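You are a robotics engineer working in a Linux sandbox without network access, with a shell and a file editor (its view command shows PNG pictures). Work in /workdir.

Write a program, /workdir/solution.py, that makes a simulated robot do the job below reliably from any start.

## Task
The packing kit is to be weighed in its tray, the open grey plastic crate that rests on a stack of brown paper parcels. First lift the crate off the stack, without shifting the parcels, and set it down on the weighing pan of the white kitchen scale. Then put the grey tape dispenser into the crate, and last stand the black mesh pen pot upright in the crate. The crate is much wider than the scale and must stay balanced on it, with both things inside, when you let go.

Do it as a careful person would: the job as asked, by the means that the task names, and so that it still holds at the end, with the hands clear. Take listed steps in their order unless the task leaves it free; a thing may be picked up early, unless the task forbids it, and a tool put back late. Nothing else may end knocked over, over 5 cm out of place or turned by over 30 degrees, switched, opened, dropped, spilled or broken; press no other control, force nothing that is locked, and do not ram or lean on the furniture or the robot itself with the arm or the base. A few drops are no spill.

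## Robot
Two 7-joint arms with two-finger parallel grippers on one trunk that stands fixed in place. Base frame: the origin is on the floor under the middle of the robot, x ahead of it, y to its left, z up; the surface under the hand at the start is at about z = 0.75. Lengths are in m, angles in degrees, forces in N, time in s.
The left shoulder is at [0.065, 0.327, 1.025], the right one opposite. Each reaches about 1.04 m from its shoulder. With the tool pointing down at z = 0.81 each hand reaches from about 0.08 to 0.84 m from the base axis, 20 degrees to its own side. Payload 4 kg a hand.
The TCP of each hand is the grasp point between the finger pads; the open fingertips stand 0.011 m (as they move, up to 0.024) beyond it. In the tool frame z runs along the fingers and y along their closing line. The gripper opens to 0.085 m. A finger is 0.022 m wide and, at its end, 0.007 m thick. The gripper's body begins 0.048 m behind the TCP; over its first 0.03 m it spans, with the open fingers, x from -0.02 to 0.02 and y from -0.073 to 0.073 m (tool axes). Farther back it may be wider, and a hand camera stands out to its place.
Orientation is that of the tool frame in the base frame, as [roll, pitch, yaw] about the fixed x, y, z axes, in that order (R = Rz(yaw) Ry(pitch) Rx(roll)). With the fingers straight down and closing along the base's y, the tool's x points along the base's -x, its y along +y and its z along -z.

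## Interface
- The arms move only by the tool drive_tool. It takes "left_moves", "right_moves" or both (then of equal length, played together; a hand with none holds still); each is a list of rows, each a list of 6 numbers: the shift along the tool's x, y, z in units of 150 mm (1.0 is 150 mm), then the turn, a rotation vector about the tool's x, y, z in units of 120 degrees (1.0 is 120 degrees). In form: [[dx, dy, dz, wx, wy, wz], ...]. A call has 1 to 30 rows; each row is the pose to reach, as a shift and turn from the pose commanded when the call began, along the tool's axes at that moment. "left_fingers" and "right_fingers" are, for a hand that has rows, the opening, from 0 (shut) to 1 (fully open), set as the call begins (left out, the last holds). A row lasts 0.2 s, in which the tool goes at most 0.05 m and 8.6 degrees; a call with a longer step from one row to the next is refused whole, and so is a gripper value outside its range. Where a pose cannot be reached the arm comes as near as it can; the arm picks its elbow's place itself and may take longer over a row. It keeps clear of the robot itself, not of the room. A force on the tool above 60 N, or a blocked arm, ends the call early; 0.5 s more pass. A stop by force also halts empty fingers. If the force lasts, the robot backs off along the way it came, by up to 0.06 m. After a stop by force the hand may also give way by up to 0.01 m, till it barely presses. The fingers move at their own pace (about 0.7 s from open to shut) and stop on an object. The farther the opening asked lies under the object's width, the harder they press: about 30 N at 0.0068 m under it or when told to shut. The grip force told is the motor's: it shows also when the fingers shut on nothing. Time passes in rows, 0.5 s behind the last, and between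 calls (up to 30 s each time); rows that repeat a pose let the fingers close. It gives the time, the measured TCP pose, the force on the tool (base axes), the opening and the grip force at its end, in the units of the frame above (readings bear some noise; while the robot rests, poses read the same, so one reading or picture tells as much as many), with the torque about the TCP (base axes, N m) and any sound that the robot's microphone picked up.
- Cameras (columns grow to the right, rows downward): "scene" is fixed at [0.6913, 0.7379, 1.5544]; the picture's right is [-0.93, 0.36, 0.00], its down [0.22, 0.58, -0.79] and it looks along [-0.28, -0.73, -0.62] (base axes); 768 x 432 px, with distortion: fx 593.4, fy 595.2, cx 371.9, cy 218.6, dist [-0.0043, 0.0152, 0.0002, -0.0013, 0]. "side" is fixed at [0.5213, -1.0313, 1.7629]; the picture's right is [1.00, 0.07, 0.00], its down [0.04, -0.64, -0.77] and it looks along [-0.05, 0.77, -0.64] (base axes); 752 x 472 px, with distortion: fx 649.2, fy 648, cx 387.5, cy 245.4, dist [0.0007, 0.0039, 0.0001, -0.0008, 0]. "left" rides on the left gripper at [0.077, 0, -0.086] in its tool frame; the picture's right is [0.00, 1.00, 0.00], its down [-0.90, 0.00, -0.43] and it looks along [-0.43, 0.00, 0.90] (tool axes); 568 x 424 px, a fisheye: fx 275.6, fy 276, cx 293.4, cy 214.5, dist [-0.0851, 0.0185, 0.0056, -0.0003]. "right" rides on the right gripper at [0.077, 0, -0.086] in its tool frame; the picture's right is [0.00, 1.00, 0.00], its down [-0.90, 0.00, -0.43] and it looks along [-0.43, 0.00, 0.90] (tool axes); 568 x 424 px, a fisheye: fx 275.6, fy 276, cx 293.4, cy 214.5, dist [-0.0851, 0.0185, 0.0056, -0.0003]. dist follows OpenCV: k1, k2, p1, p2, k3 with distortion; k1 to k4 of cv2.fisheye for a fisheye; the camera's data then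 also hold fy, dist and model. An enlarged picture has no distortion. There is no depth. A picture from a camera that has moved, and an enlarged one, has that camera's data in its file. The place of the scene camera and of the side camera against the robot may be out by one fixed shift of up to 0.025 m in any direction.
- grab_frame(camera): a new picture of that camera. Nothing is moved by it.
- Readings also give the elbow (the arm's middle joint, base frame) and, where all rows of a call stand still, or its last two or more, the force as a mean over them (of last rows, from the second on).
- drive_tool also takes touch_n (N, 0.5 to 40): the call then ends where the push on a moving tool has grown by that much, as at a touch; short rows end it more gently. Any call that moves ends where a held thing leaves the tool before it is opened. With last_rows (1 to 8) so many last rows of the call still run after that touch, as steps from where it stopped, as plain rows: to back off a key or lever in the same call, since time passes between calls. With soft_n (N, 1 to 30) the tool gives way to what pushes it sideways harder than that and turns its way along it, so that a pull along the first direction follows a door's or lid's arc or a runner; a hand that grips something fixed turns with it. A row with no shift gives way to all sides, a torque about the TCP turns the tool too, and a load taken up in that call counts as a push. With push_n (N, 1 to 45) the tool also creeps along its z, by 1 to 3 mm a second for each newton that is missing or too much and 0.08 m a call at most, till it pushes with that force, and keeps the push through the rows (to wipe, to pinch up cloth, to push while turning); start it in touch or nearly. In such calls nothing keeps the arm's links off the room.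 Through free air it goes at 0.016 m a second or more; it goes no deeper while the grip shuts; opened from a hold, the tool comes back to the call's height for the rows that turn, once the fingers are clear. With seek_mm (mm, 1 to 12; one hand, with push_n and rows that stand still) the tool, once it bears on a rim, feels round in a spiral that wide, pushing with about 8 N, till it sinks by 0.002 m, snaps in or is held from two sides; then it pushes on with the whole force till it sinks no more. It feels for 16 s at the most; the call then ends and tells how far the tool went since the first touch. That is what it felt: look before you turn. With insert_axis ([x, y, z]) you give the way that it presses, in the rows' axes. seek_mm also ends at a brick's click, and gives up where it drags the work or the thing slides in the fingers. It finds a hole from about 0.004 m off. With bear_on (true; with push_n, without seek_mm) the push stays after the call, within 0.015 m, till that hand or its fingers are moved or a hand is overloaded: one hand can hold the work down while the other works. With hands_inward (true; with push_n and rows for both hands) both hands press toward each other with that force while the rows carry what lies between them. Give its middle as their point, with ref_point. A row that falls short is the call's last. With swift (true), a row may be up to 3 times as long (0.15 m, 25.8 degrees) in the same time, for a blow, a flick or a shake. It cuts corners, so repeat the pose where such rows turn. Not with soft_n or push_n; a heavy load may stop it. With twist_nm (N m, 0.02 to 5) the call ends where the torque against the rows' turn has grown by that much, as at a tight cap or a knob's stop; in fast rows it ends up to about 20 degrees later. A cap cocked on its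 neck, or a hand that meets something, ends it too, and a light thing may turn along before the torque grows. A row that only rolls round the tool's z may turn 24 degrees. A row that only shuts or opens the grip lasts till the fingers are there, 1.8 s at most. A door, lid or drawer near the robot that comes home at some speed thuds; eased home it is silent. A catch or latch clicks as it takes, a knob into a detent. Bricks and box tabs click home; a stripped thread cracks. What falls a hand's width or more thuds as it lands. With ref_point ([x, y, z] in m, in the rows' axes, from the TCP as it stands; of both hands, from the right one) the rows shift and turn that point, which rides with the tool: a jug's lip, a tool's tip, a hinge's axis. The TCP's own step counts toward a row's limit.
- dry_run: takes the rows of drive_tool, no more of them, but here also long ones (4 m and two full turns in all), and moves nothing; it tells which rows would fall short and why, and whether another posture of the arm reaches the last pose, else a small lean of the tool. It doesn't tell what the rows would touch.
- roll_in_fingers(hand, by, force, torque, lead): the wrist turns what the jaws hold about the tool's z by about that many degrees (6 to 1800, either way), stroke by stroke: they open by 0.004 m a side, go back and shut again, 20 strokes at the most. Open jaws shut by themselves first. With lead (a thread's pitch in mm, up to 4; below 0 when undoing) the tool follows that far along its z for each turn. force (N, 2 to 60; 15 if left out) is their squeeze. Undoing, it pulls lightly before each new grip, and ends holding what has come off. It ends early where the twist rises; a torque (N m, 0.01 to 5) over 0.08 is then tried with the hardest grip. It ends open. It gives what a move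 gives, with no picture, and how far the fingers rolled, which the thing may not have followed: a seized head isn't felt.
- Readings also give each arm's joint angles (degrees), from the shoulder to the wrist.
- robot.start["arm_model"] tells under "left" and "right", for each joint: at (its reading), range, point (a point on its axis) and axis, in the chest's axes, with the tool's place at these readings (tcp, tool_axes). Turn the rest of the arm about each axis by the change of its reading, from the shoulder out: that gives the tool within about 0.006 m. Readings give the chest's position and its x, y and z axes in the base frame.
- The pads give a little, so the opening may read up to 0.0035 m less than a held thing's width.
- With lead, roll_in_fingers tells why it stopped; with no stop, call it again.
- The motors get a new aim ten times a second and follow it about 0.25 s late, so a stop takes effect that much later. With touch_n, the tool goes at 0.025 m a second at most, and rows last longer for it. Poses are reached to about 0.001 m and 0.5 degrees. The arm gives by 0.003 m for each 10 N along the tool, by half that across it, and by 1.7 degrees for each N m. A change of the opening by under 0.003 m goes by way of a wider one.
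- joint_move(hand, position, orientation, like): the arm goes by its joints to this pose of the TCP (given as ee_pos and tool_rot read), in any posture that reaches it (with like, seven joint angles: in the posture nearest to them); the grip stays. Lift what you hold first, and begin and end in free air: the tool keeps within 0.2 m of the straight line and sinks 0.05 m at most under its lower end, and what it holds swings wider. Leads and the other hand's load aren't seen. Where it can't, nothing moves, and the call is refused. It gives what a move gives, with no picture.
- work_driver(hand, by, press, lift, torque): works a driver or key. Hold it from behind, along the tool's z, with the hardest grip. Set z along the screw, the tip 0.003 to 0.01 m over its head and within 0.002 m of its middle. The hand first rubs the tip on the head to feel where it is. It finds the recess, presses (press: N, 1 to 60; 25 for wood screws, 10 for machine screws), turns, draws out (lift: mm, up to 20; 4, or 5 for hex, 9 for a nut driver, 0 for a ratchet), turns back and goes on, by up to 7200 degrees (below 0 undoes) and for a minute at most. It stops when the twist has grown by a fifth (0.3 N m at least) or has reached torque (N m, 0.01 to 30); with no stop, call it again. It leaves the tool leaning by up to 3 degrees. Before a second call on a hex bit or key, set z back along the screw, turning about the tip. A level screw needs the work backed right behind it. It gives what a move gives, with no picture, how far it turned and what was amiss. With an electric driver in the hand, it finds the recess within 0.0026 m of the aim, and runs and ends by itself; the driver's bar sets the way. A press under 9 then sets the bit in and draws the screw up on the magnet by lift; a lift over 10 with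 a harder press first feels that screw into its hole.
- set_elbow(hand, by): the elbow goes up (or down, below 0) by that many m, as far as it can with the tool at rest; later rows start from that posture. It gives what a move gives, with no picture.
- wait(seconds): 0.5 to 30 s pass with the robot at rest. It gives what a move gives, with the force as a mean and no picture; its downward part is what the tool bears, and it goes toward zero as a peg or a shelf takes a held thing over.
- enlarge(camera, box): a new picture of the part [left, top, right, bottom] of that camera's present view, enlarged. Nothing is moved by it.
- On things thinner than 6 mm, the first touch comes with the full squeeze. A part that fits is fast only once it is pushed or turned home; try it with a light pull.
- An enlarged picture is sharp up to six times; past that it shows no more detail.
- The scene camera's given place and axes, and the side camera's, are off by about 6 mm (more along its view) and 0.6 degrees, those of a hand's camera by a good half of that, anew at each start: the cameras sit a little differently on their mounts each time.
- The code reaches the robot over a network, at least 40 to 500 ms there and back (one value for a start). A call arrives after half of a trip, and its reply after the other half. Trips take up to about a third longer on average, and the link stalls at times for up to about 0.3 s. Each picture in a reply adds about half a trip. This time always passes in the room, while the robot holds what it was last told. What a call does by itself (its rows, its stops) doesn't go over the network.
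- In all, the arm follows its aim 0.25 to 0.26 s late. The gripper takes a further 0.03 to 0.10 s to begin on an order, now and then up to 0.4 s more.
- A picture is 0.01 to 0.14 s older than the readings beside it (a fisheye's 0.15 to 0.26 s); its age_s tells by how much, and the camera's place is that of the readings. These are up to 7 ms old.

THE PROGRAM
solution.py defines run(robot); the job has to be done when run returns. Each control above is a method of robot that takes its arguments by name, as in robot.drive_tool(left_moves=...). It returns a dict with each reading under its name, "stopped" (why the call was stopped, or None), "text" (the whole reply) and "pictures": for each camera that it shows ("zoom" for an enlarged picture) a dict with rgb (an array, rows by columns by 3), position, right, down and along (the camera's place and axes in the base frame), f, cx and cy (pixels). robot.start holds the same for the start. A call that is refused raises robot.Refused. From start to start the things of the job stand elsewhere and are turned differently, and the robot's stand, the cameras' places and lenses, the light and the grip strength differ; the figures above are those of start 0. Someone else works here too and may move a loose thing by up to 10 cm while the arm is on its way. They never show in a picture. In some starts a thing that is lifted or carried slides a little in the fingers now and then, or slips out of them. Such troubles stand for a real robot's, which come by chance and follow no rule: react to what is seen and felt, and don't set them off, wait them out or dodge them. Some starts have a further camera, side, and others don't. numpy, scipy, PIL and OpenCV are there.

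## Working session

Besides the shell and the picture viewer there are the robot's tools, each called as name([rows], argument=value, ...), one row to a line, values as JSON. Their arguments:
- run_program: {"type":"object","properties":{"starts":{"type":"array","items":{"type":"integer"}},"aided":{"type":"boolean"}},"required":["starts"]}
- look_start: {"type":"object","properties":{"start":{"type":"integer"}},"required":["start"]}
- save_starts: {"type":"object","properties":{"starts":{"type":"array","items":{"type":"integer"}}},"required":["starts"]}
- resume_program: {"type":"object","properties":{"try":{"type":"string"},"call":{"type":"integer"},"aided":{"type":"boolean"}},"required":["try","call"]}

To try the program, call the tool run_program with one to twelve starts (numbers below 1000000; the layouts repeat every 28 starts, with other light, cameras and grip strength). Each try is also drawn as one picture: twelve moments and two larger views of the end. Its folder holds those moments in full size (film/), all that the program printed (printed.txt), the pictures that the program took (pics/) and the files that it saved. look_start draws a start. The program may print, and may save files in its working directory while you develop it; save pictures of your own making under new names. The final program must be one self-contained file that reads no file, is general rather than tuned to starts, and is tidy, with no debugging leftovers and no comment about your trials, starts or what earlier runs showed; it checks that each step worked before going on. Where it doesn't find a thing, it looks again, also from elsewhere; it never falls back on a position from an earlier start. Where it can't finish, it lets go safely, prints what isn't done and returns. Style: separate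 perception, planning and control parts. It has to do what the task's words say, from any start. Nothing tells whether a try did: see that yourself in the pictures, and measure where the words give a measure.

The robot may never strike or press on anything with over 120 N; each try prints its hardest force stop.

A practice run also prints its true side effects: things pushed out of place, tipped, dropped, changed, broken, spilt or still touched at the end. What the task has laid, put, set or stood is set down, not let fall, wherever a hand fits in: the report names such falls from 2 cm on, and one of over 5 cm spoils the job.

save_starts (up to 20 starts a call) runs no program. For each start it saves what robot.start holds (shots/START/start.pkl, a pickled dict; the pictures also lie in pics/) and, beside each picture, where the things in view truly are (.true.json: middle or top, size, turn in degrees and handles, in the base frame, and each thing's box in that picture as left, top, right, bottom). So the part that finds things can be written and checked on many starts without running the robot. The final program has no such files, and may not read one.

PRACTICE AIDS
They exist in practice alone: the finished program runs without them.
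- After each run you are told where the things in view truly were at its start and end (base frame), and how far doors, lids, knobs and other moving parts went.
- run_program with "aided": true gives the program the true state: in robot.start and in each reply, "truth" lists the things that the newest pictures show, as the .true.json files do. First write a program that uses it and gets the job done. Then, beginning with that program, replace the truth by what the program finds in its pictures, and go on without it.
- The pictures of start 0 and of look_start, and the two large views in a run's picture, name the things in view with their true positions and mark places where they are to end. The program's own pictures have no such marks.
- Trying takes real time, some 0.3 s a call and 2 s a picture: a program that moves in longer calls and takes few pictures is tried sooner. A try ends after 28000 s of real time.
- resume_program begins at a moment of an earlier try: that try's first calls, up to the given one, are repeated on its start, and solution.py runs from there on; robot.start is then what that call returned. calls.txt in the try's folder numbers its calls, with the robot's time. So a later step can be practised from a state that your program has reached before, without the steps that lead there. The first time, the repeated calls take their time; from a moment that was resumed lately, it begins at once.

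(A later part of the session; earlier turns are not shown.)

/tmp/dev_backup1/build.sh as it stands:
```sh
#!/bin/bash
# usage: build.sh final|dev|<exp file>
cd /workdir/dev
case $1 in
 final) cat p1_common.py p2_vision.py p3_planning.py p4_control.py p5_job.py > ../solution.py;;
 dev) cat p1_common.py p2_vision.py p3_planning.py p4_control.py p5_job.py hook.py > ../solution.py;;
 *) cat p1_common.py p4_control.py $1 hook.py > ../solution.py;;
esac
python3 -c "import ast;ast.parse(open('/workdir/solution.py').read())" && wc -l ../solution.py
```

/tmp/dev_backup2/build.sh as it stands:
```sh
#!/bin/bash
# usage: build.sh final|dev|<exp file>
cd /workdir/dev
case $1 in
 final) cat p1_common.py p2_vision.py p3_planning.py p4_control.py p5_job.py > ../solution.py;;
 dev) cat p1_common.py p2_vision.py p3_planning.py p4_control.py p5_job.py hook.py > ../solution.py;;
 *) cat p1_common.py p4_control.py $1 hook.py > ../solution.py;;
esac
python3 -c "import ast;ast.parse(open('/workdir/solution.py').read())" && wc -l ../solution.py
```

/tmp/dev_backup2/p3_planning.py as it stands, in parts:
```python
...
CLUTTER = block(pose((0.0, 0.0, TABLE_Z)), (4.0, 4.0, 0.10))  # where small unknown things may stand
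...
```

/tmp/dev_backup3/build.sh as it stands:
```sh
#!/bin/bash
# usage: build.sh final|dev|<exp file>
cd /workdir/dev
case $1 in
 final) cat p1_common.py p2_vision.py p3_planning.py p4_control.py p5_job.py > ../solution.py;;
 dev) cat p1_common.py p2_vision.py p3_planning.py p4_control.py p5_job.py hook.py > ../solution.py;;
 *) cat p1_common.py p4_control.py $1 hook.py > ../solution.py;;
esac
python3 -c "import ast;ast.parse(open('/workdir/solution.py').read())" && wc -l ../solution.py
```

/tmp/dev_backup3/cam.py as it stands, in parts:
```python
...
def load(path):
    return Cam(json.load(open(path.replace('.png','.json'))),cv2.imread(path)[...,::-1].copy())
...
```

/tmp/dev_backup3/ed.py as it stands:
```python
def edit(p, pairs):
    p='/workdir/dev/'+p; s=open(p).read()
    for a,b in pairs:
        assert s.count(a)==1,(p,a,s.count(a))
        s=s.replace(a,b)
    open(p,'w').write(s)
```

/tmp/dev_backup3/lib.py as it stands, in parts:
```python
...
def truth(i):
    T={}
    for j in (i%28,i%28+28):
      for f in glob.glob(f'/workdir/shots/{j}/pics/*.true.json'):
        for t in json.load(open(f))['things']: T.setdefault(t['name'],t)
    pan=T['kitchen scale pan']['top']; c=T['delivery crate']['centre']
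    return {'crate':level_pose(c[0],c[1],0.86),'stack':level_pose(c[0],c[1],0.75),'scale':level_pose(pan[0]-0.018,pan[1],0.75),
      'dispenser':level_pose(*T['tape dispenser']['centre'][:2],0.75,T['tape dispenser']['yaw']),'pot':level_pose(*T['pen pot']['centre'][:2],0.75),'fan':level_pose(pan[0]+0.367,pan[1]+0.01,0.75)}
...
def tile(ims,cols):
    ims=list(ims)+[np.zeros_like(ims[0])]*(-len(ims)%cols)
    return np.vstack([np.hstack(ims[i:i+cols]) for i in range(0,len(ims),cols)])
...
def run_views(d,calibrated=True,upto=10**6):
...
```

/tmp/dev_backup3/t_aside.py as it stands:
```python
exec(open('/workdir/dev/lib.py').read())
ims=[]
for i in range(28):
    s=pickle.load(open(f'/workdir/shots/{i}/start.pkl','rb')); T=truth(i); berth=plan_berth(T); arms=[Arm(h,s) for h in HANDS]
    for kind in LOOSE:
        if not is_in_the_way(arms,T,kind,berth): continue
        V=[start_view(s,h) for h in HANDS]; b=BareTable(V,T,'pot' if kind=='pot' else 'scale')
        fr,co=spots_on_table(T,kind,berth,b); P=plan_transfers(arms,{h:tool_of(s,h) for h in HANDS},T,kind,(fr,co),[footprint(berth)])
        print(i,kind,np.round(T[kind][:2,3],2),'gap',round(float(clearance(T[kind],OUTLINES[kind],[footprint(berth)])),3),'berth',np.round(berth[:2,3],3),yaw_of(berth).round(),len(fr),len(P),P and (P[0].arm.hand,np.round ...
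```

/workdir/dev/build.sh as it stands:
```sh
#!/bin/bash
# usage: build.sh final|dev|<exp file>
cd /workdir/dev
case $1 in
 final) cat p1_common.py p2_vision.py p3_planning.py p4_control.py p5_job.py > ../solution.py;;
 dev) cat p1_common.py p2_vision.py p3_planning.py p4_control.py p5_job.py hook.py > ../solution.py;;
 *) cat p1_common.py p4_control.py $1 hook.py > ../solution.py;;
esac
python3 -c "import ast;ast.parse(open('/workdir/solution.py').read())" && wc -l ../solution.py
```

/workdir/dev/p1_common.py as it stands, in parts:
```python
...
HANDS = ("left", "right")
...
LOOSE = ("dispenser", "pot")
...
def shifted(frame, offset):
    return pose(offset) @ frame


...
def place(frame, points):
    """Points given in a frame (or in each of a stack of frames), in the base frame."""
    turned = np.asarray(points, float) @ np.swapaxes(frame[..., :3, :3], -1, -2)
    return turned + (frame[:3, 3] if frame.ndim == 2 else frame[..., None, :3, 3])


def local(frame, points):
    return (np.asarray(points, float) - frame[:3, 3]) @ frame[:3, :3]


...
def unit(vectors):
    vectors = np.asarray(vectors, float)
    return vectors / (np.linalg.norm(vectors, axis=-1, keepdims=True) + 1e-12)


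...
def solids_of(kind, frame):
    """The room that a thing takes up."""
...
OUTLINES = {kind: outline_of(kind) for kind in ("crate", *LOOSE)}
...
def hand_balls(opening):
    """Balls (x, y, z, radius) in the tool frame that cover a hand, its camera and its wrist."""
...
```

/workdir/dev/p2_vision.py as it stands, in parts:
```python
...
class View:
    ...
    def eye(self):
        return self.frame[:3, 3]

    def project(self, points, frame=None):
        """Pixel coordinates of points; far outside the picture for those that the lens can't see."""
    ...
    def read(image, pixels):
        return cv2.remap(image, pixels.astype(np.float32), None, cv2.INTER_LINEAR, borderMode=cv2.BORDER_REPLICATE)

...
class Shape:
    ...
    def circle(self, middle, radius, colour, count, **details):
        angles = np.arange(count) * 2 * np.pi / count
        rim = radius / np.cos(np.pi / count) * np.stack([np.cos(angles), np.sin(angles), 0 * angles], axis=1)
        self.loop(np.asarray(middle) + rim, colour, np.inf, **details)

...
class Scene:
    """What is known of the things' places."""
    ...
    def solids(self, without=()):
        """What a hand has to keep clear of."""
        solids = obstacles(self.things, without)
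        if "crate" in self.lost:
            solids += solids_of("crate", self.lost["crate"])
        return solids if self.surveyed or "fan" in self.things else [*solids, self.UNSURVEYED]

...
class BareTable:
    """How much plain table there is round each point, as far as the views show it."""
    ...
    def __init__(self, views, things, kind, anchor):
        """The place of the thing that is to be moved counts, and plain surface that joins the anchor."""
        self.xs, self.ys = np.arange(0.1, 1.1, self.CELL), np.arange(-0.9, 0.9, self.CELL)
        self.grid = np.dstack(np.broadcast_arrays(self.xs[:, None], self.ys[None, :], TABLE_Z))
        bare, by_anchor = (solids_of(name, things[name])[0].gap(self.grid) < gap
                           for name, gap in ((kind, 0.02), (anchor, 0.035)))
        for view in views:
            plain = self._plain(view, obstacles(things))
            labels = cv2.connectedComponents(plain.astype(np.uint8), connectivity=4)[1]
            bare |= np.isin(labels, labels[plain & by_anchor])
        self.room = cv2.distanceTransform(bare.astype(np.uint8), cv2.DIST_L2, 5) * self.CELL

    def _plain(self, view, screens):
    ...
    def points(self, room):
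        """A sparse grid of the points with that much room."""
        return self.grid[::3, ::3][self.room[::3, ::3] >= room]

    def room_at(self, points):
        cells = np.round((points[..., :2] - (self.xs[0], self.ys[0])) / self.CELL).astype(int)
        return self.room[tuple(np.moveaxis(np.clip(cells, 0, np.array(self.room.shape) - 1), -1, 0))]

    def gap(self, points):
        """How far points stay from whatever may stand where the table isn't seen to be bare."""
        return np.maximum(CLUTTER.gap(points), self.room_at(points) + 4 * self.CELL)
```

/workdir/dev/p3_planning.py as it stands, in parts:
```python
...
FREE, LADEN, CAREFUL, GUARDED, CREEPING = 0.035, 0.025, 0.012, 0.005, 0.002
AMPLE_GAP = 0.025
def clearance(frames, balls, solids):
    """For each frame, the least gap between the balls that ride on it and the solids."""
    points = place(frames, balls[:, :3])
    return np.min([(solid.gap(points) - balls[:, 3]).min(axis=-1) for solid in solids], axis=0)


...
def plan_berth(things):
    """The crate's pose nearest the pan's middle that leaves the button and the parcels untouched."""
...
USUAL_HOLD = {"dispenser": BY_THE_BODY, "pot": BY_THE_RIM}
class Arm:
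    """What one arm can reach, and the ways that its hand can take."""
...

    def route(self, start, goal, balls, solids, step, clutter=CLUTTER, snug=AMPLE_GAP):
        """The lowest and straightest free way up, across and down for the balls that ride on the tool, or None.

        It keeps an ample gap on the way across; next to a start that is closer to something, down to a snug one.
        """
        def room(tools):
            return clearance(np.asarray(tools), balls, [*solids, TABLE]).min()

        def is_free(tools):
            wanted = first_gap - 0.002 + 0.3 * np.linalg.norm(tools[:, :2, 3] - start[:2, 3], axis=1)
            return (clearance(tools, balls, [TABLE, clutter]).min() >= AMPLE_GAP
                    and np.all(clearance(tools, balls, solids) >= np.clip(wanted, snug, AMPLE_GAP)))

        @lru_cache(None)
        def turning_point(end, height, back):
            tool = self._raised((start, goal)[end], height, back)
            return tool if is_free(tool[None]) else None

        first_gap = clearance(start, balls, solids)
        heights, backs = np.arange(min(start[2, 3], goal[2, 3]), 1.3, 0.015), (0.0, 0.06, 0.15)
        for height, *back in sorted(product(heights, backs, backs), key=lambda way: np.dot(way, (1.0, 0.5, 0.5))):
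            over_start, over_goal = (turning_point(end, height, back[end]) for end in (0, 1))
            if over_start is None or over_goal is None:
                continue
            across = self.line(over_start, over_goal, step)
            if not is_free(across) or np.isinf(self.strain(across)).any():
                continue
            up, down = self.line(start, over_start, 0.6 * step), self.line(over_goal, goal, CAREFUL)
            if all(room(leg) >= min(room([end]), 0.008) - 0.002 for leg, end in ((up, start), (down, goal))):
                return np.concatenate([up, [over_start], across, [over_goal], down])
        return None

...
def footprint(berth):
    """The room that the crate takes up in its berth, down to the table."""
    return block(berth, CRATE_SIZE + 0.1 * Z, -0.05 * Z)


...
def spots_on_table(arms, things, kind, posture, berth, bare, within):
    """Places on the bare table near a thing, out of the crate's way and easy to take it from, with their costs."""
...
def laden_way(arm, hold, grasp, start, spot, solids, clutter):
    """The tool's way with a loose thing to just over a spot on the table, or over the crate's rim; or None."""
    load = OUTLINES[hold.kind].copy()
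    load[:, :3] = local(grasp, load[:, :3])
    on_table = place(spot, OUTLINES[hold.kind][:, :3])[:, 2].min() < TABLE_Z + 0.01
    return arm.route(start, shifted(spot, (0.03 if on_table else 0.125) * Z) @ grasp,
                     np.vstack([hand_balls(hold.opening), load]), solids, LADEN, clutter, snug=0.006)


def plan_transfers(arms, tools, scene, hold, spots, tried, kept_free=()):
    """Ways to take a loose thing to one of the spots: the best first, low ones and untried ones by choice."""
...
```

```bash
cd /workdir/dev; cat t_aside.py; cat lib.py | head -80; cat brief.sh; ls ../runs
```

```text
exec(open('/workdir/dev/lib.py').read())
done=set()
for d in RUNS[::-1]:
    L=open(f'/workdir/runs/{d}/log.txt').read().splitlines(); i=int(d.split('start')[1])
    for n,l in enumerate(L):
        m=re.search(r'\] +set_aside (\w+) \(',l)
        if not m or (i%28,m[1]) in done or any('SABO' in q or 'Slip' in q for q in L[:n]): continue
        kind=m[1]; t=next((q for q in L[n:] if 'transfer' in q),None)
        if t is None: continue
        call=int(t[1:4]); V=run_views(d,upto=call+1); T=truth(i); T.update({k:f for k,f in V[-1].known.items() if k in LOOSE}); done.add((i%28,kind))
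        s=pickle.load(open(f'/workdir/shots/{i%28}/start.pkl','rb')); arms=[Arm(h,s) for h in HANDS]; berth=plan_berth(T)
        sc=Scene(); sc.things=T; sc.surveyed=True; sc.clutter=BareTable(V,T,kind,'pot' if kind=='pot' else 'scale'); t0=time.time()
        tools={h:[v.tool for v in V if v.hand==h][-1] for h in HANDS}
        sp=spots_on_table(arms,T,kind,np.eye(4),berth,sc.clutter,0.2); P=plan_transfers(arms,tools,sc,USUAL_HOLD[kind],sp,[],[footprint(berth)]); out=[]
        for p in P[:3]:
            w=laden_way(p.arm,p.hold,p.grasp,T[kind]@p.grasp,p.spot,sc.solids((kind,)),sc.clutter)@np.linalg.inv(p.grasp)
            out.append(f"{p.arm.hand[0]} d{distance(p.spot,T[kind])*100:.0f} t{abs(p.arm.heading(p.spot@p.grasp)-p.arm.heading(T[kind]@p.grasp)):.0f} h{(w[:,2,3].max()-.75)*100:.0f}")
        print(d,kind,T[kind][:2,3].round(2),len(sp[0]),out,f'{time.time()-t0:.1f}s',flush=True)
import sys,pickle,json,glob,time
exec(''.join(open(f'/workdir/dev/{n}.py').read() for n in ('p1_common','p2_vision','p3_planning','p4_control','p5_job','rec')))
def truth(i):
    T={}
    for j in (i%28,i%28+28):
      for f in glob.glob(f'/workdir/shots/{j}/pics/*.true.json'):
        for t in json.load(open(f))['things']: T.setdefault(t['name'],t)
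    pan=T['kitchen scale pan']['top']; c=T['delivery crate']['centre']
    return {'crate':level_pose(c[0],c[1],0.86),'stack':level_pose(c[0],c[1],0.75),'scale':level_pose(pan[0]-0.018,pan[1],0.75),
      'dispenser':level_pose(*T['tape dispenser']['centre'][:2],0.75,T['tape dispenser']['yaw']),'pot':level_pose(*T['pen pot']['centre'][:2],0.75),'fan':level_pose(pan[0]+0.367,pan[1]+0.01,0.75)}
def tool_of(s,h): return pose(s[h+'_ee_pos'],Rotation.from_euler('xyz',s[h+'_tool_rot'],degrees=True).as_matrix())
def start_view(s,c): return View(c,s['pictures'][c],tool_of(s,c),s[c+'_width'])
def draw(view,sights,k=1,mask=False):
    im=cv2.resize(view.picture['rgb'][...,::-1].copy(),None,fx=k,fy=k,interpolation=cv2.INTER_CUBIC)
    if mask:
        m=cv2.resize(view.usable,None,fx=k,fy=k,interpolation=cv2.INTER_NEAREST); im[m==0,2]=np.minimum(255,im[m==0,2].astype(int)+70)
    for s in sights:
        m=s and s.matches
        if m is None or m.view is not view: continue
        e=m.errors(s.frame); px=view.project(place(s.frame,m.points)); tol=1.3*max(1,0.0008*276/distance(view.frame,s.frame))
        for p,w,er in zip(px,m.weights,e):
            cv2.circle(im,tuple(np.round((p+0.5)*k-0.5).astype(int)),1,(0,255,0) if w>0.5 and abs(er)<tol else (255,0,255),-1)
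    return im
def views_of(d,upto=10**6):
    V=[]; last=None
    for n,(name,a,rep) in enumerate(records(d,upto)):
        if not isinstance(rep,dict): continue
        if 'left_ee_pos' in rep: last=rep
        if name in('start','grab_frame'):
            for h,p in rep['pictures'].items():
                v=View(h,p,tool_of(last,h),last[h+'_width']); v.call=n; v.truth={t['name']:t for t in rep.get('truth') or []}; V.append(v)
    return V
def tile(ims,cols):
    ims=list(ims)+[np.zeros_like(ims[0])]*(-len(ims)%cols)
    return np.vstack([np.hstack(ims[i:i+cols]) for i in range(0,len(ims),cols)])
def err(f,t): d=(f-t)[:3,3]*1000; return f"{d[0]:.0f},{d[1]:.0f},{wrap(yaw_of(f)-yaw_of(t)):.0f}"

import re
def true_frames(t):
    out={}
    if 'delivery crate' in t: c=t['delivery crate']; out['crate']=level_pose(*c['centre'][:2],c['centre'][2]-0.06,c['yaw']+90)
    if 'kitchen scale pan' in t: p=t['kitchen scale pan']['top']; out['scale']=level_pose(p[0]-0.018,p[1],0.75)
    if 'tape dispenser' in t and not t['tape dispenser']['tilt']: c=t['tape dispenser']; out['dispenser']=level_pose(*c['centre'][:2],c['centre'][2]-0.036,c['yaw'])
    if 'pen pot' in t and not t['pen pot']['tilt']: c=t['pen pot']; out['pot']=level_pose(*c['centre'][:2],c['centre'][2]-0.049)
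    return out
def run_views(d,calibrated=True,upto=10**6):
    d='/workdir/runs/'+d; V=views_of(d,upto)
    line=[l for l in open(d+'/log.txt') if 'MOUNTS' in l][0]; M=eval(line[line.index('{'):])
    known={}
    for v in V:
        t,r=M[v.hand]; v.mount=pose(np.array(t)/1000,Rotation.from_rotvec(r,degrees=True).as_matrix())
        if calibrated: v.frame=v.stated@v.mount; v.doubt=np.zeros(6)
        v.true=true_frames(v.truth); known.update(v.true); v.known=dict(known)
    return V
def overlay(view,kind,frame,k=2,screens=(),which='fitted'):
    im=cv2.resize(view.picture['rgb'][...,::-1].copy(),None,fx=k,fy=k,interpolation=cv2.INTER_CUBIC)
    im=(255*(im/255.)**0.7).astype(np.uint8)
    sh=SHAPES[kind]; vis=sh.visible(view,frame,list(screens))&getattr(sh,which)
    for p in view.project(place(frame,sh.silhouette(local(frame,view.eye))[0][vis])): cv2.circle(im,tuple(np.round((p+0.5)*k-0.5).astype(int)),1,(0,0,255),-1)
    return im

def crop(view,kind,frame,size=300,dots=True,screens=(),which='fitted',span=0.11):
    """A rectified close view, centred on the thing."""
    mid=place(frame,[(0,0,0.04)])[0]; z=unit(mid-view.eye); x=unit(np.cross(view.frame[:3,1],z)); y=np.cross(z,x)
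    t=np.linspace(-span,span,size); P=mid+t[None,:,None]*x+t[:,None,None]*y
    im=cv2.remap(view.picture['rgb'][...,::-1].copy(),view.project(P).astype(np.float32),None,cv2.INTER_CUBIC)
    im=(255*(im/255.)**0.7).astype(np.uint8)
    if dots:
        sh=shape_of(kind,frame); vis=sh.visible(view,frame,list(screens))&getattr(sh,which)
        pts=sh.silhouette(local(frame,view.eye))[0]
        d=place(frame,pts[vis])-view.eye; D=np.linalg.norm(mid-view.eye); uv=np.stack([d@x,d@y],1)/(d@z)[:,None]*D
        for p in (uv+span)/(2*span)*(size-1): cv2.circle(im,tuple(np.round(p).astype(int)),1,(0,0,255),-1)
    return im
RUNS=[p.split('/')[-2] for p in sorted(glob.glob('/workdir/runs/*/log.txt')) if 'TRUE' in open(p).read()]

def samples(kind,far=0.5,runs=None,per=9):
    """(view, true pose, screens) with the thing well in view."""
    out=[]
    for d in runs or RUNS:
        seen=[]; n=0
#!/bin/bash
# usage: brief.sh RUN [from [to]]  -- the main events of a run
grep -E "TRUE (pen|tape|deliv)|RAISED|set_down|take |SABOT|spot .*True|retake|heard|fall short|REFUSED|Error|is_still_there.*False" /workdir/runs/$1/log.txt | awk -v a=${2:-0} -v b=${3:-99999} '{n=substr($0,2,3)+0; if(n>=a && n<=b){ if($0~/RAISED/){k=$0; sub(/.*RAISED/,"",k); if(k==last) next; last=k} else last=""; print}}' | sed -E 's/ +/ /g; s/([0-9]\.[0-9]{3})[0-9]/\1/g; s/the commanded pose is now th//' | cut -c1-150
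003_start12
004_start12
005_start12
006_start13
006_start14
006_start19
006_start21
006_start5
006_start8
007_start0
007_start1
007_start11
007_start16
008_start12
009_start0
009_start1
009_start13
009_start14
009_start21
009_start22
009_start23
009_start4
010_start0
010_start21
010_start23
010_start4
011_start12
012_start0
012_start15
012_start16
012_start18
012_start25
012_start9
013_start18
013_start9
014_start10
014_start17
014_start3
014_start6
015_start10
015_start3
015_start6
016_start1
016_start2
016_start7
017_start11
017_start20
017_start24
017_start3
018_start13
018_start22
018_start24
018_start5
019_start12
019_start19
019_start23
019_start25
019_start4
019_start8
020_start4
021_start1
021_start11
021_start13
021_start15
021_start4
021_start8
021_start9
022_start26
022_start27
022_start46
```

```bash
cd /workdir/dev; python3 - <<'E'
exec(open('ed.py').read())
edit('p2_vision.py',[("""        self.room = cv2.distanceTransform(bare.astype(np.uint8), cv2.DIST_L2, 5) * self.CELL
""","""        # The thing's own picture and shadow hide a strip round it, which does to pass over but not to stand on.
        passable = bare | (solids_of(kind, things[kind])[0].gap(self.grid) < 0.05)
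        self.room, self.passage = (cv2.distanceTransform(cells.astype(np.uint8), cv2.DIST_L2, 5) * self.CELL
                                   for cells in (bare, passable))
"""),
("""    def room_at(self, points):
        cells = np.round((points[..., :2] - (self.xs[0], self.ys[0])) / self.CELL).astype(int)
        return self.room[tuple(np.moveaxis(np.clip(cells, 0, np.array(self.room.shape) - 1), -1, 0))]
""","""    def _cells(self, points):
        cells = np.round((points[..., :2] - (self.xs[0], self.ys[0])) / self.CELL).astype(int)
        return tuple(np.moveaxis(np.clip(cells, 0, np.array(self.room.shape) - 1), -1, 0))

    def room_at(self, points):
        return self.room[self._cells(points)]
"""),
("self.room_at(points) + 4 * self.CELL","self.passage[self._cells(points)] + 4 * self.CELL")])
E
timeout 550 python3 t_aside.py
```

```text
019_start4 pot [0.67 0.06] 212 ['l d17 t30 h14', 'l d17 t60 h14', 'l d16 t60 h14'] 1.4s
019_start25 dispenser [ 0.39 -0.37] 316 ['r d2 t78 h3', 'r d3 t57 h3', 'r d4 t72 h3'] 0.5s
018_start24 dispenser [ 0.34 -0.34] 500 ['r d14 t1 h3', 'r d14 t16 h3', 'r d14 t31 h3'] 0.6s
018_start24 pot [0.61 0.15] 416 ['l d14 t60 h24', 'l d14 t90 h24', 'l d15 t90 h24'] 5.8s
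018_start22 dispenser [ 0.52 -0.41] 900 ['r d12 t1 h3', 'r d8 t61 h3', 'r d12 t14 h3'] 1.0s
017_start20 pot [ 0.65 -0.11] 24 ['l d20 t30 h14', 'l d20 t30 h15', 'l d20 t60 h14'] 1.3s
017_start11 pot [0.67 0.03] 224 ['l d17 t60 h14', 'l d16 t60 h14', 'l d16 t60 h14'] 2.4s
016_start7 pot [0.77 0.07] 184 ['l d16 t60 h14', 'l d16 t30 h14', 'l d16 t60 h14'] 1.6s
016_start2 pot [0.65 0.15] 312 ['l d14 t30 h3', 'l d14 t60 h3', 'l d14 t60 h3'] 1.1s
016_start1 pot [0.69 0.04] 220 ['l d17 t30 h14', 'l d17 t30 h14', 'l d17 t60 h14'] 1.2s
013_start9 pot [0.68 0.05] 156 ['l d17 t30 h14', 'l d16 t60 h14', 'l d20 t30 h14'] 1.6s
013_start18 pot [0.62 0.18] 336 ['l d14 t60 h3', 'l d14 t90 h3', 'l d14 t90 h3'] 2.0s
012_start25 pot [0.68 0.12] 0 [] 0.0s
012_start16 dispenser [ 0.49 -0.41] 582 ['r d13 t2 h3', 'r d12 t13 h3', 'r d12 t17 h3'] 0.5s
012_start16 pot [ 0.7  -0.15] 24 [] 0.2s
012_start15 pot [0.7 0.1] 152 ['l d18 t60 h14', 'l d18 t30 h14', 'l d18 t60 h14'] 1.1s
012_start0 dispenser [ 0.32 -0.35] 206 ['r d14 t7 h3', 'r d14 t22 h3', 'r d18 t52 h3'] 0.5s
```

```bash
cd /workdir/dev; cat > t_a.py <<'E'
exec(open('/workdir/dev/lib.py').read())
ims=[]
for d in ['016_start1','019_start4','018_start24','012_start15','017_start20','012_start25']:
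    L=open(f'/workdir/runs/{d}/log.txt').read().splitlines(); i=int(d.split('start')[1])
    for n,l in enumerate(L):
        m=re.search(r'\] +set_aside (pot) \(',l)
        if not m: continue
        kind=m[1]; t=next((q for q in L[n:] if 'transfer' in q),None)
        call=int(t[1:4]); V=run_views(d,upto=call+1); T=truth(i); T.update({k:f for k,f in V[-1].known.items() if k in LOOSE})
        s=pickle.load(open(f'/workdir/shots/{i%28}/start.pkl','rb')); arms=[Arm(h,s) for h in HANDS]; berth=plan_berth(T)
        sc=Scene(); sc.things=T; sc.surveyed=True; B=sc.clutter=BareTable(V,T,kind,'pot')
        tools={h:[v.tool for v in V if v.hand==h][-1] for h in HANDS}
        sp=spots_on_table(arms,T,kind,np.eye(4),berth,sc.clutter,0.2); P=plan_transfers(arms,tools,sc,USUAL_HOLD[kind],sp,[],[footprint(berth)])
        im=V[-1].read(V[-1].picture['rgb'][...,::-1].copy(),V[-1].project(B.grid)); im[B.passage>0,1]=np.minimum(255,im[B.passage>0,1].astype(int)+50); im[B.room>0,0]=200
        im=cv2.resize(im,None,fx=4,fy=4,interpolation=cv2.INTER_NEAREST)
        px=lambda p:(int((p[1]+0.9)/0.005*4),int((p[0]-0.1)/0.005*4))
        if P:
            p=P[0]; load=OUTLINES[kind].copy(); load[:,:3]=local(p.grasp,load[:,:3]); balls=np.vstack([hand_balls(p.hold.opening),load])
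            line=p.arm.line(shifted(T[kind],0.03*Z)@p.grasp,shifted(p.spot,0.03*Z)@p.grasp,LADEN)
            print(d,'clutter',clearance(line,balls,[B]).round(3),'solids',clearance(line,balls,sc.solids((kind,))).round(3))
            for f in line@np.linalg.inv(p.grasp): cv2.circle(im,px(f[:3,3]),32,(0,0,255),1)
        c=px(T[kind][:3,3]); im=cv2.copyMakeBorder(im,250,250,250,250,0)[c[1]:c[1]+500,c[0]:c[0]+500]; ims.append(im); break
cv2.imwrite('/tmp/a.png',tile(ims,3))
E
python3 t_a.py
```

```text
016_start1 clutter [0.045 0.02  0.025 0.016 0.021 0.016 0.028] solids [0.043 0.026 0.011 0.002 0.008 0.022 0.037]
019_start4 clutter [0.047 0.025 0.027 0.021 0.026 0.027 0.029] solids [0.039 0.031 0.017 0.007 0.003 0.012 0.022]
018_start24 clutter [0.05  0.048 0.045 0.043 0.042 0.042 0.042 0.042 0.042 0.042 0.042 0.042
 0.041] solids [0.022 0.031 0.041 0.05  0.057 0.056 0.053 0.052 0.052 0.053 0.054 0.056
 0.058]
012_start15 clutter [0.036 0.026 0.016 0.023 0.02  0.02  0.016 0.02  0.02  0.02  0.02  0.02
 0.025 0.027 0.027] solids [0.056 0.061 0.06  0.06  0.061 0.064 0.068 0.072 0.076 0.078 0.077 0.077
 0.076 0.078 0.079]
017_start20 clutter [0.053 0.034 0.025 0.02  0.02  0.02  0.02  0.02  0.04 ] solids [ 0.02   0.015  0.012  0.002 -0.008 -0.018 -0.009  0.009  0.028]
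```

View /tmp/a.png

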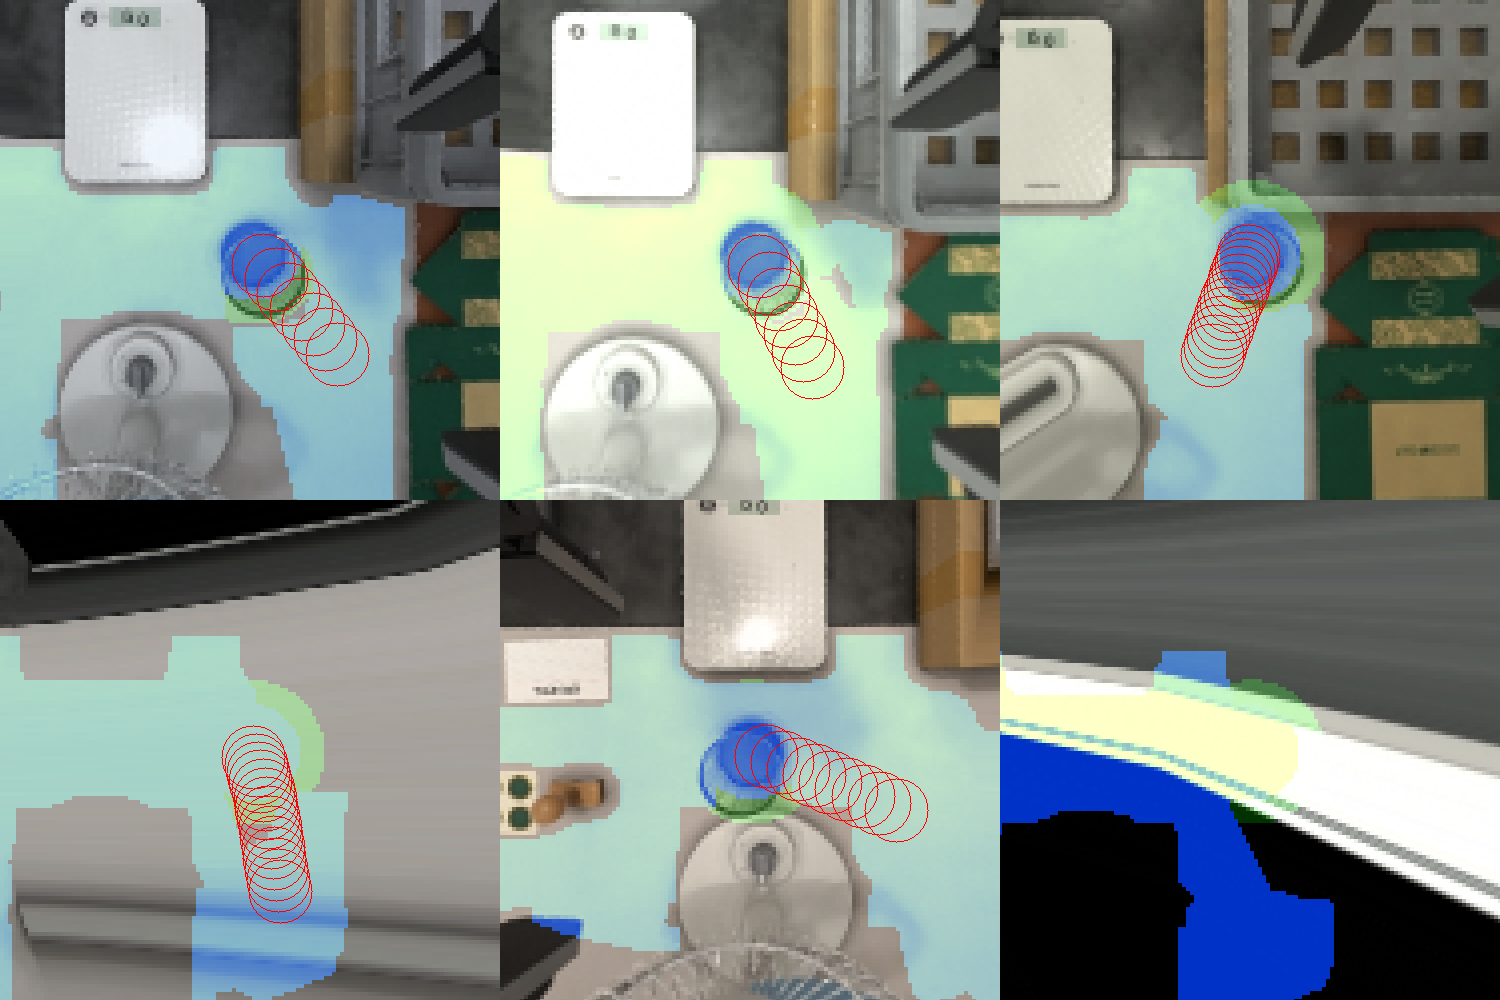

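```bash
cd /workdir/dev; python3 - <<'E'
exec(open('ed.py').read())
edit('p2_vision.py',[("""        # The thing's own picture and shadow hide a strip round it, which does to pass over but not to stand on.
        passable = bare | (solids_of(kind, things[kind])[0].gap(self.grid) < 0.05)
""","""        # The thing and the fan's foot each hide a strip round them, which does to pass over but not to stand on.
        passable = np.any([bare, *(solids_of(name, things[name])[0].gap(self.grid) < 0.055
                                   for name in (kind, "fan") if name in things)], axis=0)
""")])
edit('p3_planning.py',[("wanted = first_gap - 0.002 + 0.3","wanted = 0.7 * first_gap + 0.3")])
E
timeout 550 python3 t_aside.py
```

```text
019_start4 pot [0.67 0.06] 212 ['l d17 t30 h14', 'l d17 t60 h14', 'l d16 t60 h14'] 1.9s
019_start25 dispenser [ 0.39 -0.37] 316 ['r d2 t78 h3', 'r d3 t57 h3', 'r d4 t72 h3'] 0.6s
018_start24 dispenser [ 0.34 -0.34] 500 ['r d14 t1 h3', 'r d14 t16 h3', 'r d14 t31 h3'] 0.7s
018_start24 pot [0.61 0.15] 416 ['l d14 t60 h3', 'l d14 t90 h3', 'l d13 t30 h3'] 1.4s
018_start22 dispenser [ 0.52 -0.41] 900 ['r d12 t1 h3', 'r d8 t61 h3', 'r d12 t14 h3'] 0.8s
017_start20 pot [ 0.65 -0.11] 24 ['l d20 t30 h14', 'l d20 t30 h15', 'l d20 t60 h14'] 1.0s
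017_start11 pot [0.67 0.03] 224 ['l d17 t60 h14', 'l d16 t60 h14', 'l d16 t60 h14'] 1.9s
016_start7 pot [0.77 0.07] 184 ['l d16 t60 h6', 'l d16 t30 h3', 'l d16 t60 h9'] 1.6s
016_start2 pot [0.65 0.15] 312 ['l d14 t30 h3', 'l d14 t60 h3', 'l d14 t60 h3'] 1.3s
016_start1 pot [0.69 0.04] 220 ['l d17 t30 h14', 'l d17 t30 h14', 'l d17 t60 h14'] 1.6s
013_start9 pot [0.68 0.05] 156 ['l d17 t30 h14', 'l d16 t60 h14', 'l d20 t30 h14'] 1.7s
013_start18 pot [0.62 0.18] 336 ['l d15 t60 h3', 'l d14 t90 h3', 'l d15 t90 h5'] 1.0s
012_start25 pot [0.68 0.12] 0 [] 0.1s
012_start16 dispenser [ 0.49 -0.41] 582 ['r d13 t2 h3', 'r d12 t13 h3', 'r d12 t17 h3'] 0.6s
012_start16 pot [ 0.7  -0.15] 24 [] 0.3s
012_start15 pot [0.7 0.1] 152 ['l d18 t60 h14', 'l d18 t30 h14', 'l d18 t60 h14'] 1.5s
012_start0 dispenser [ 0.32 -0.35] 206 ['r d14 t7 h3', 'r d15 t8 h3', 'r d16 t23 h3'] 0.5s
```

```bash
cd /workdir/dev; python3 - <<'E'
exec(open('ed.py').read())
edit('p3_planning.py',[("""    def route(self, start, goal, balls, solids, step, clutter=CLUTTER, snug=AMPLE_GAP):
        \"\"\"The lowest and straightest free way up, across and down for the balls that ride on the tool, or None.

        It keeps an ample gap on the way across; next to a start that is closer to something, down to a snug one.
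        \"\"\"
""","""    def route(self, start, goal, balls, solids, step, clutter=CLUTTER, snug=AMPLE_GAP, bows=(0.0,)):
        \"\"\"The lowest and straightest free way up, across and down for the balls that ride on the tool, or None.

        The way across may curve aside by one of the bows. It keeps an ample gap; next to a start that is
        closer to something, down to a snug one.
        \"\"\"
"""),
("""        for height, *back in sorted(product(heights, backs, backs), key=lambda way: np.dot(way, (1.0, 0.5, 0.5))):
""","""        ways = sorted(product(heights, bows, backs, backs), key=lambda way: np.abs(way) @ (1.0, 0.5, 0.5, 0.5))
        for height, bow, *back in ways:
"""),
("""            across = self.line(over_start, over_goal, step)
""","""            across = self.line(over_start, over_goal, step)
            aside = bow * unit(np.cross(Z, (over_goal - over_start)[:3, 3]))
            across[:, :3, 3] += np.outer(np.sin(np.linspace(0.0, np.pi, len(across) + 1)[1:]), aside)
"""),
("solids, LADEN, clutter, snug=0.006)","solids, LADEN, clutter,\n                     snug=0.006, bows=(0.0, -0.035, 0.035) if on_table else (0.0,))")])
E
timeout 550 python3 t_aside.py
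```

```text
019_start4 pot [0.67 0.06] 212 ['l d17 t30 h6', 'l d17 t30 h14', 'l d17 t60 h14'] 1.9s
019_start25 dispenser [ 0.39 -0.37] 316 ['r d2 t78 h3', 'r d3 t57 h3', 'r d4 t72 h3'] 0.6s
018_start24 dispenser [ 0.34 -0.34] 500 ['r d14 t1 h3', 'r d14 t16 h3', 'r d14 t31 h3'] 0.8s
018_start24 pot [0.61 0.15] 416 ['l d14 t60 h3', 'l d14 t90 h3', 'l d13 t30 h3'] 1.2s
018_start22 dispenser [ 0.52 -0.41] 900 ['r d12 t1 h3', 'r d8 t61 h3', 'r d12 t14 h3'] 0.8s
017_start20 pot [ 0.65 -0.11] 24 ['l d20 t30 h9', 'l d20 t60 h9', 'l d20 t30 h15'] 1.0s
017_start11 pot [0.67 0.03] 224 ['l d17 t60 h14', 'l d16 t60 h14', 'l d16 t60 h14'] 2.2s
016_start7 pot [0.77 0.07] 184 ['l d16 t60 h6', 'l d16 t30 h3', 'l d16 t30 h5'] 1.3s
016_start2 pot [0.65 0.15] 312 ['l d14 t30 h3', 'l d14 t60 h3', 'l d14 t60 h3'] 1.1s
016_start1 pot [0.69 0.04] 220 ['l d17 t30 h11', 'l d17 t60 h11', 'l d18 t0 h9'] 2.6s
013_start9 pot [0.68 0.05] 156 ['l d17 t30 h14', 'l d16 t60 h14', 'l d20 t30 h14'] 2.0s
013_start18 pot [0.62 0.18] 336 ['l d15 t60 h3', 'l d14 t90 h3', 'l d15 t90 h5'] 1.3s
012_start25 pot [0.68 0.12] 0 [] 0.0s
012_start16 dispenser [ 0.49 -0.41] 582 ['r d13 t2 h3', 'r d12 t13 h3', 'r d12 t17 h3'] 0.8s
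012_start16 pot [ 0.7  -0.15] 24 [] 0.3s
012_start15 pot [0.7 0.1] 152 ['l d18 t60 h14', 'l d18 t30 h14', 'l d18 t60 h14'] 2.4s
012_start0 dispenser [ 0.32 -0.35] 206 ['r d14 t7 h3', 'r d15 t8 h3', 'r d16 t23 h3'] 0.6s
```

```bash
cd /workdir/dev; python3 - <<'E'
s=open('t_a.py').read()
s=s.replace("['016_start1','019_start4','018_start24','012_start15','017_start20','012_start25']","['016_start1','017_start11','013_start9','012_start15']")
s=s.replace("            for f in line@","""            pts=place(line,balls[:,:3])
            for k,so in enumerate([B,*sc.solids((kind,))]):
                g=so.gap(pts)-balls[:,3]
                if g.min()<0.025: r,b=np.unravel_index(g.argmin(),g.shape); print('   solid',k,getattr(so,'half',None),g.min().round(3),'row',r,'ball',b,balls[b].round(3),pts[r,b].round(3))
            for f in line@""")
open('t_a.py','w').write(s)
E
python3 t_a.py
```

```text
016_start1 clutter [0.052 0.027 0.031 0.021 0.021 0.021 0.028] solids [0.043 0.026 0.011 0.002 0.008 0.022 0.037]
   solid 0 None 0.021 row 3 ball 13 [ 0.007 -0.024  0.017  0.004] [0.772 0.088 0.863]
   solid 3 [0.005 0.18  0.06 ] 0.018 row 3 ball 3 [-0.045  0.    -0.14   0.025] [0.649 0.101 0.975]
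   solid 4 [0.15  0.005 0.06 ] 0.018 row 3 ball 3 [-0.045  0.    -0.14   0.025] [0.649 0.101 0.975]
   solid 12 [0.135 0.135 0.05 ] 0.002 row 3 ball 0 [ 0.08   0.    -0.095  0.026] [0.774 0.062 0.996]
017_start11 clutter [0.029 0.027 0.026 0.027 0.03  0.025 0.027 0.025 0.025 0.027 0.03  0.027
 0.036 0.036 0.035] solids [0.036 0.043 0.05  0.051 0.047 0.045 0.045 0.046 0.049 0.054 0.058 0.063
 0.065 0.061 0.059]
   solid 0 None 0.025 row 5 ball 30 [-0.076  0.001  0.059  0.   ] [0.754 0.079 0.782]
013_start9 clutter [0.051 0.027 0.031 0.021 0.028 0.028 0.029] solids [ 0.045  0.026  0.007 -0.005 -0.     0.011  0.022]
   solid 0 None 0.021 row 3 ball 13 [ 0.007 -0.024  0.017  0.004] [0.778 0.084 0.863]
   solid 3 [0.005 0.18  0.06 ] 0.025 row 2 ball 3 [-0.045  0.    -0.14   0.025] [0.634 0.077 0.975]
   solid 4 [0.15  0.005 0.06 ] 0.025 row 2 ball 3 [-0.045  0.    -0.14   0.025] [0.634 0.077 0.975]
   solid 12 [0.135 0.135 0.05 ] -0.005 row 3 ball 0 [ 0.08   0.    -0.095  0.026] [0.78  0.058 0.996]
012_start15 clutter [0.04  0.031 0.021 0.023 0.025 0.02  0.016 0.021 0.025 0.025 0.02  0.02
 0.025 0.027 0.027] solids [0.056 0.061 0.06  0.06  0.061 0.064 0.068 0.072 0.076 0.078 0.077 0.077
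 0.076 0.078 0.079]
   solid 0 None 0.016 row 6 ball 22 [0.007 0.024 0.017 0.004] [0.801 0.112 0.866]
```

```bash
cd /workdir/dev; ./build.sh dev
```

```text
2162 ../solution.py
```

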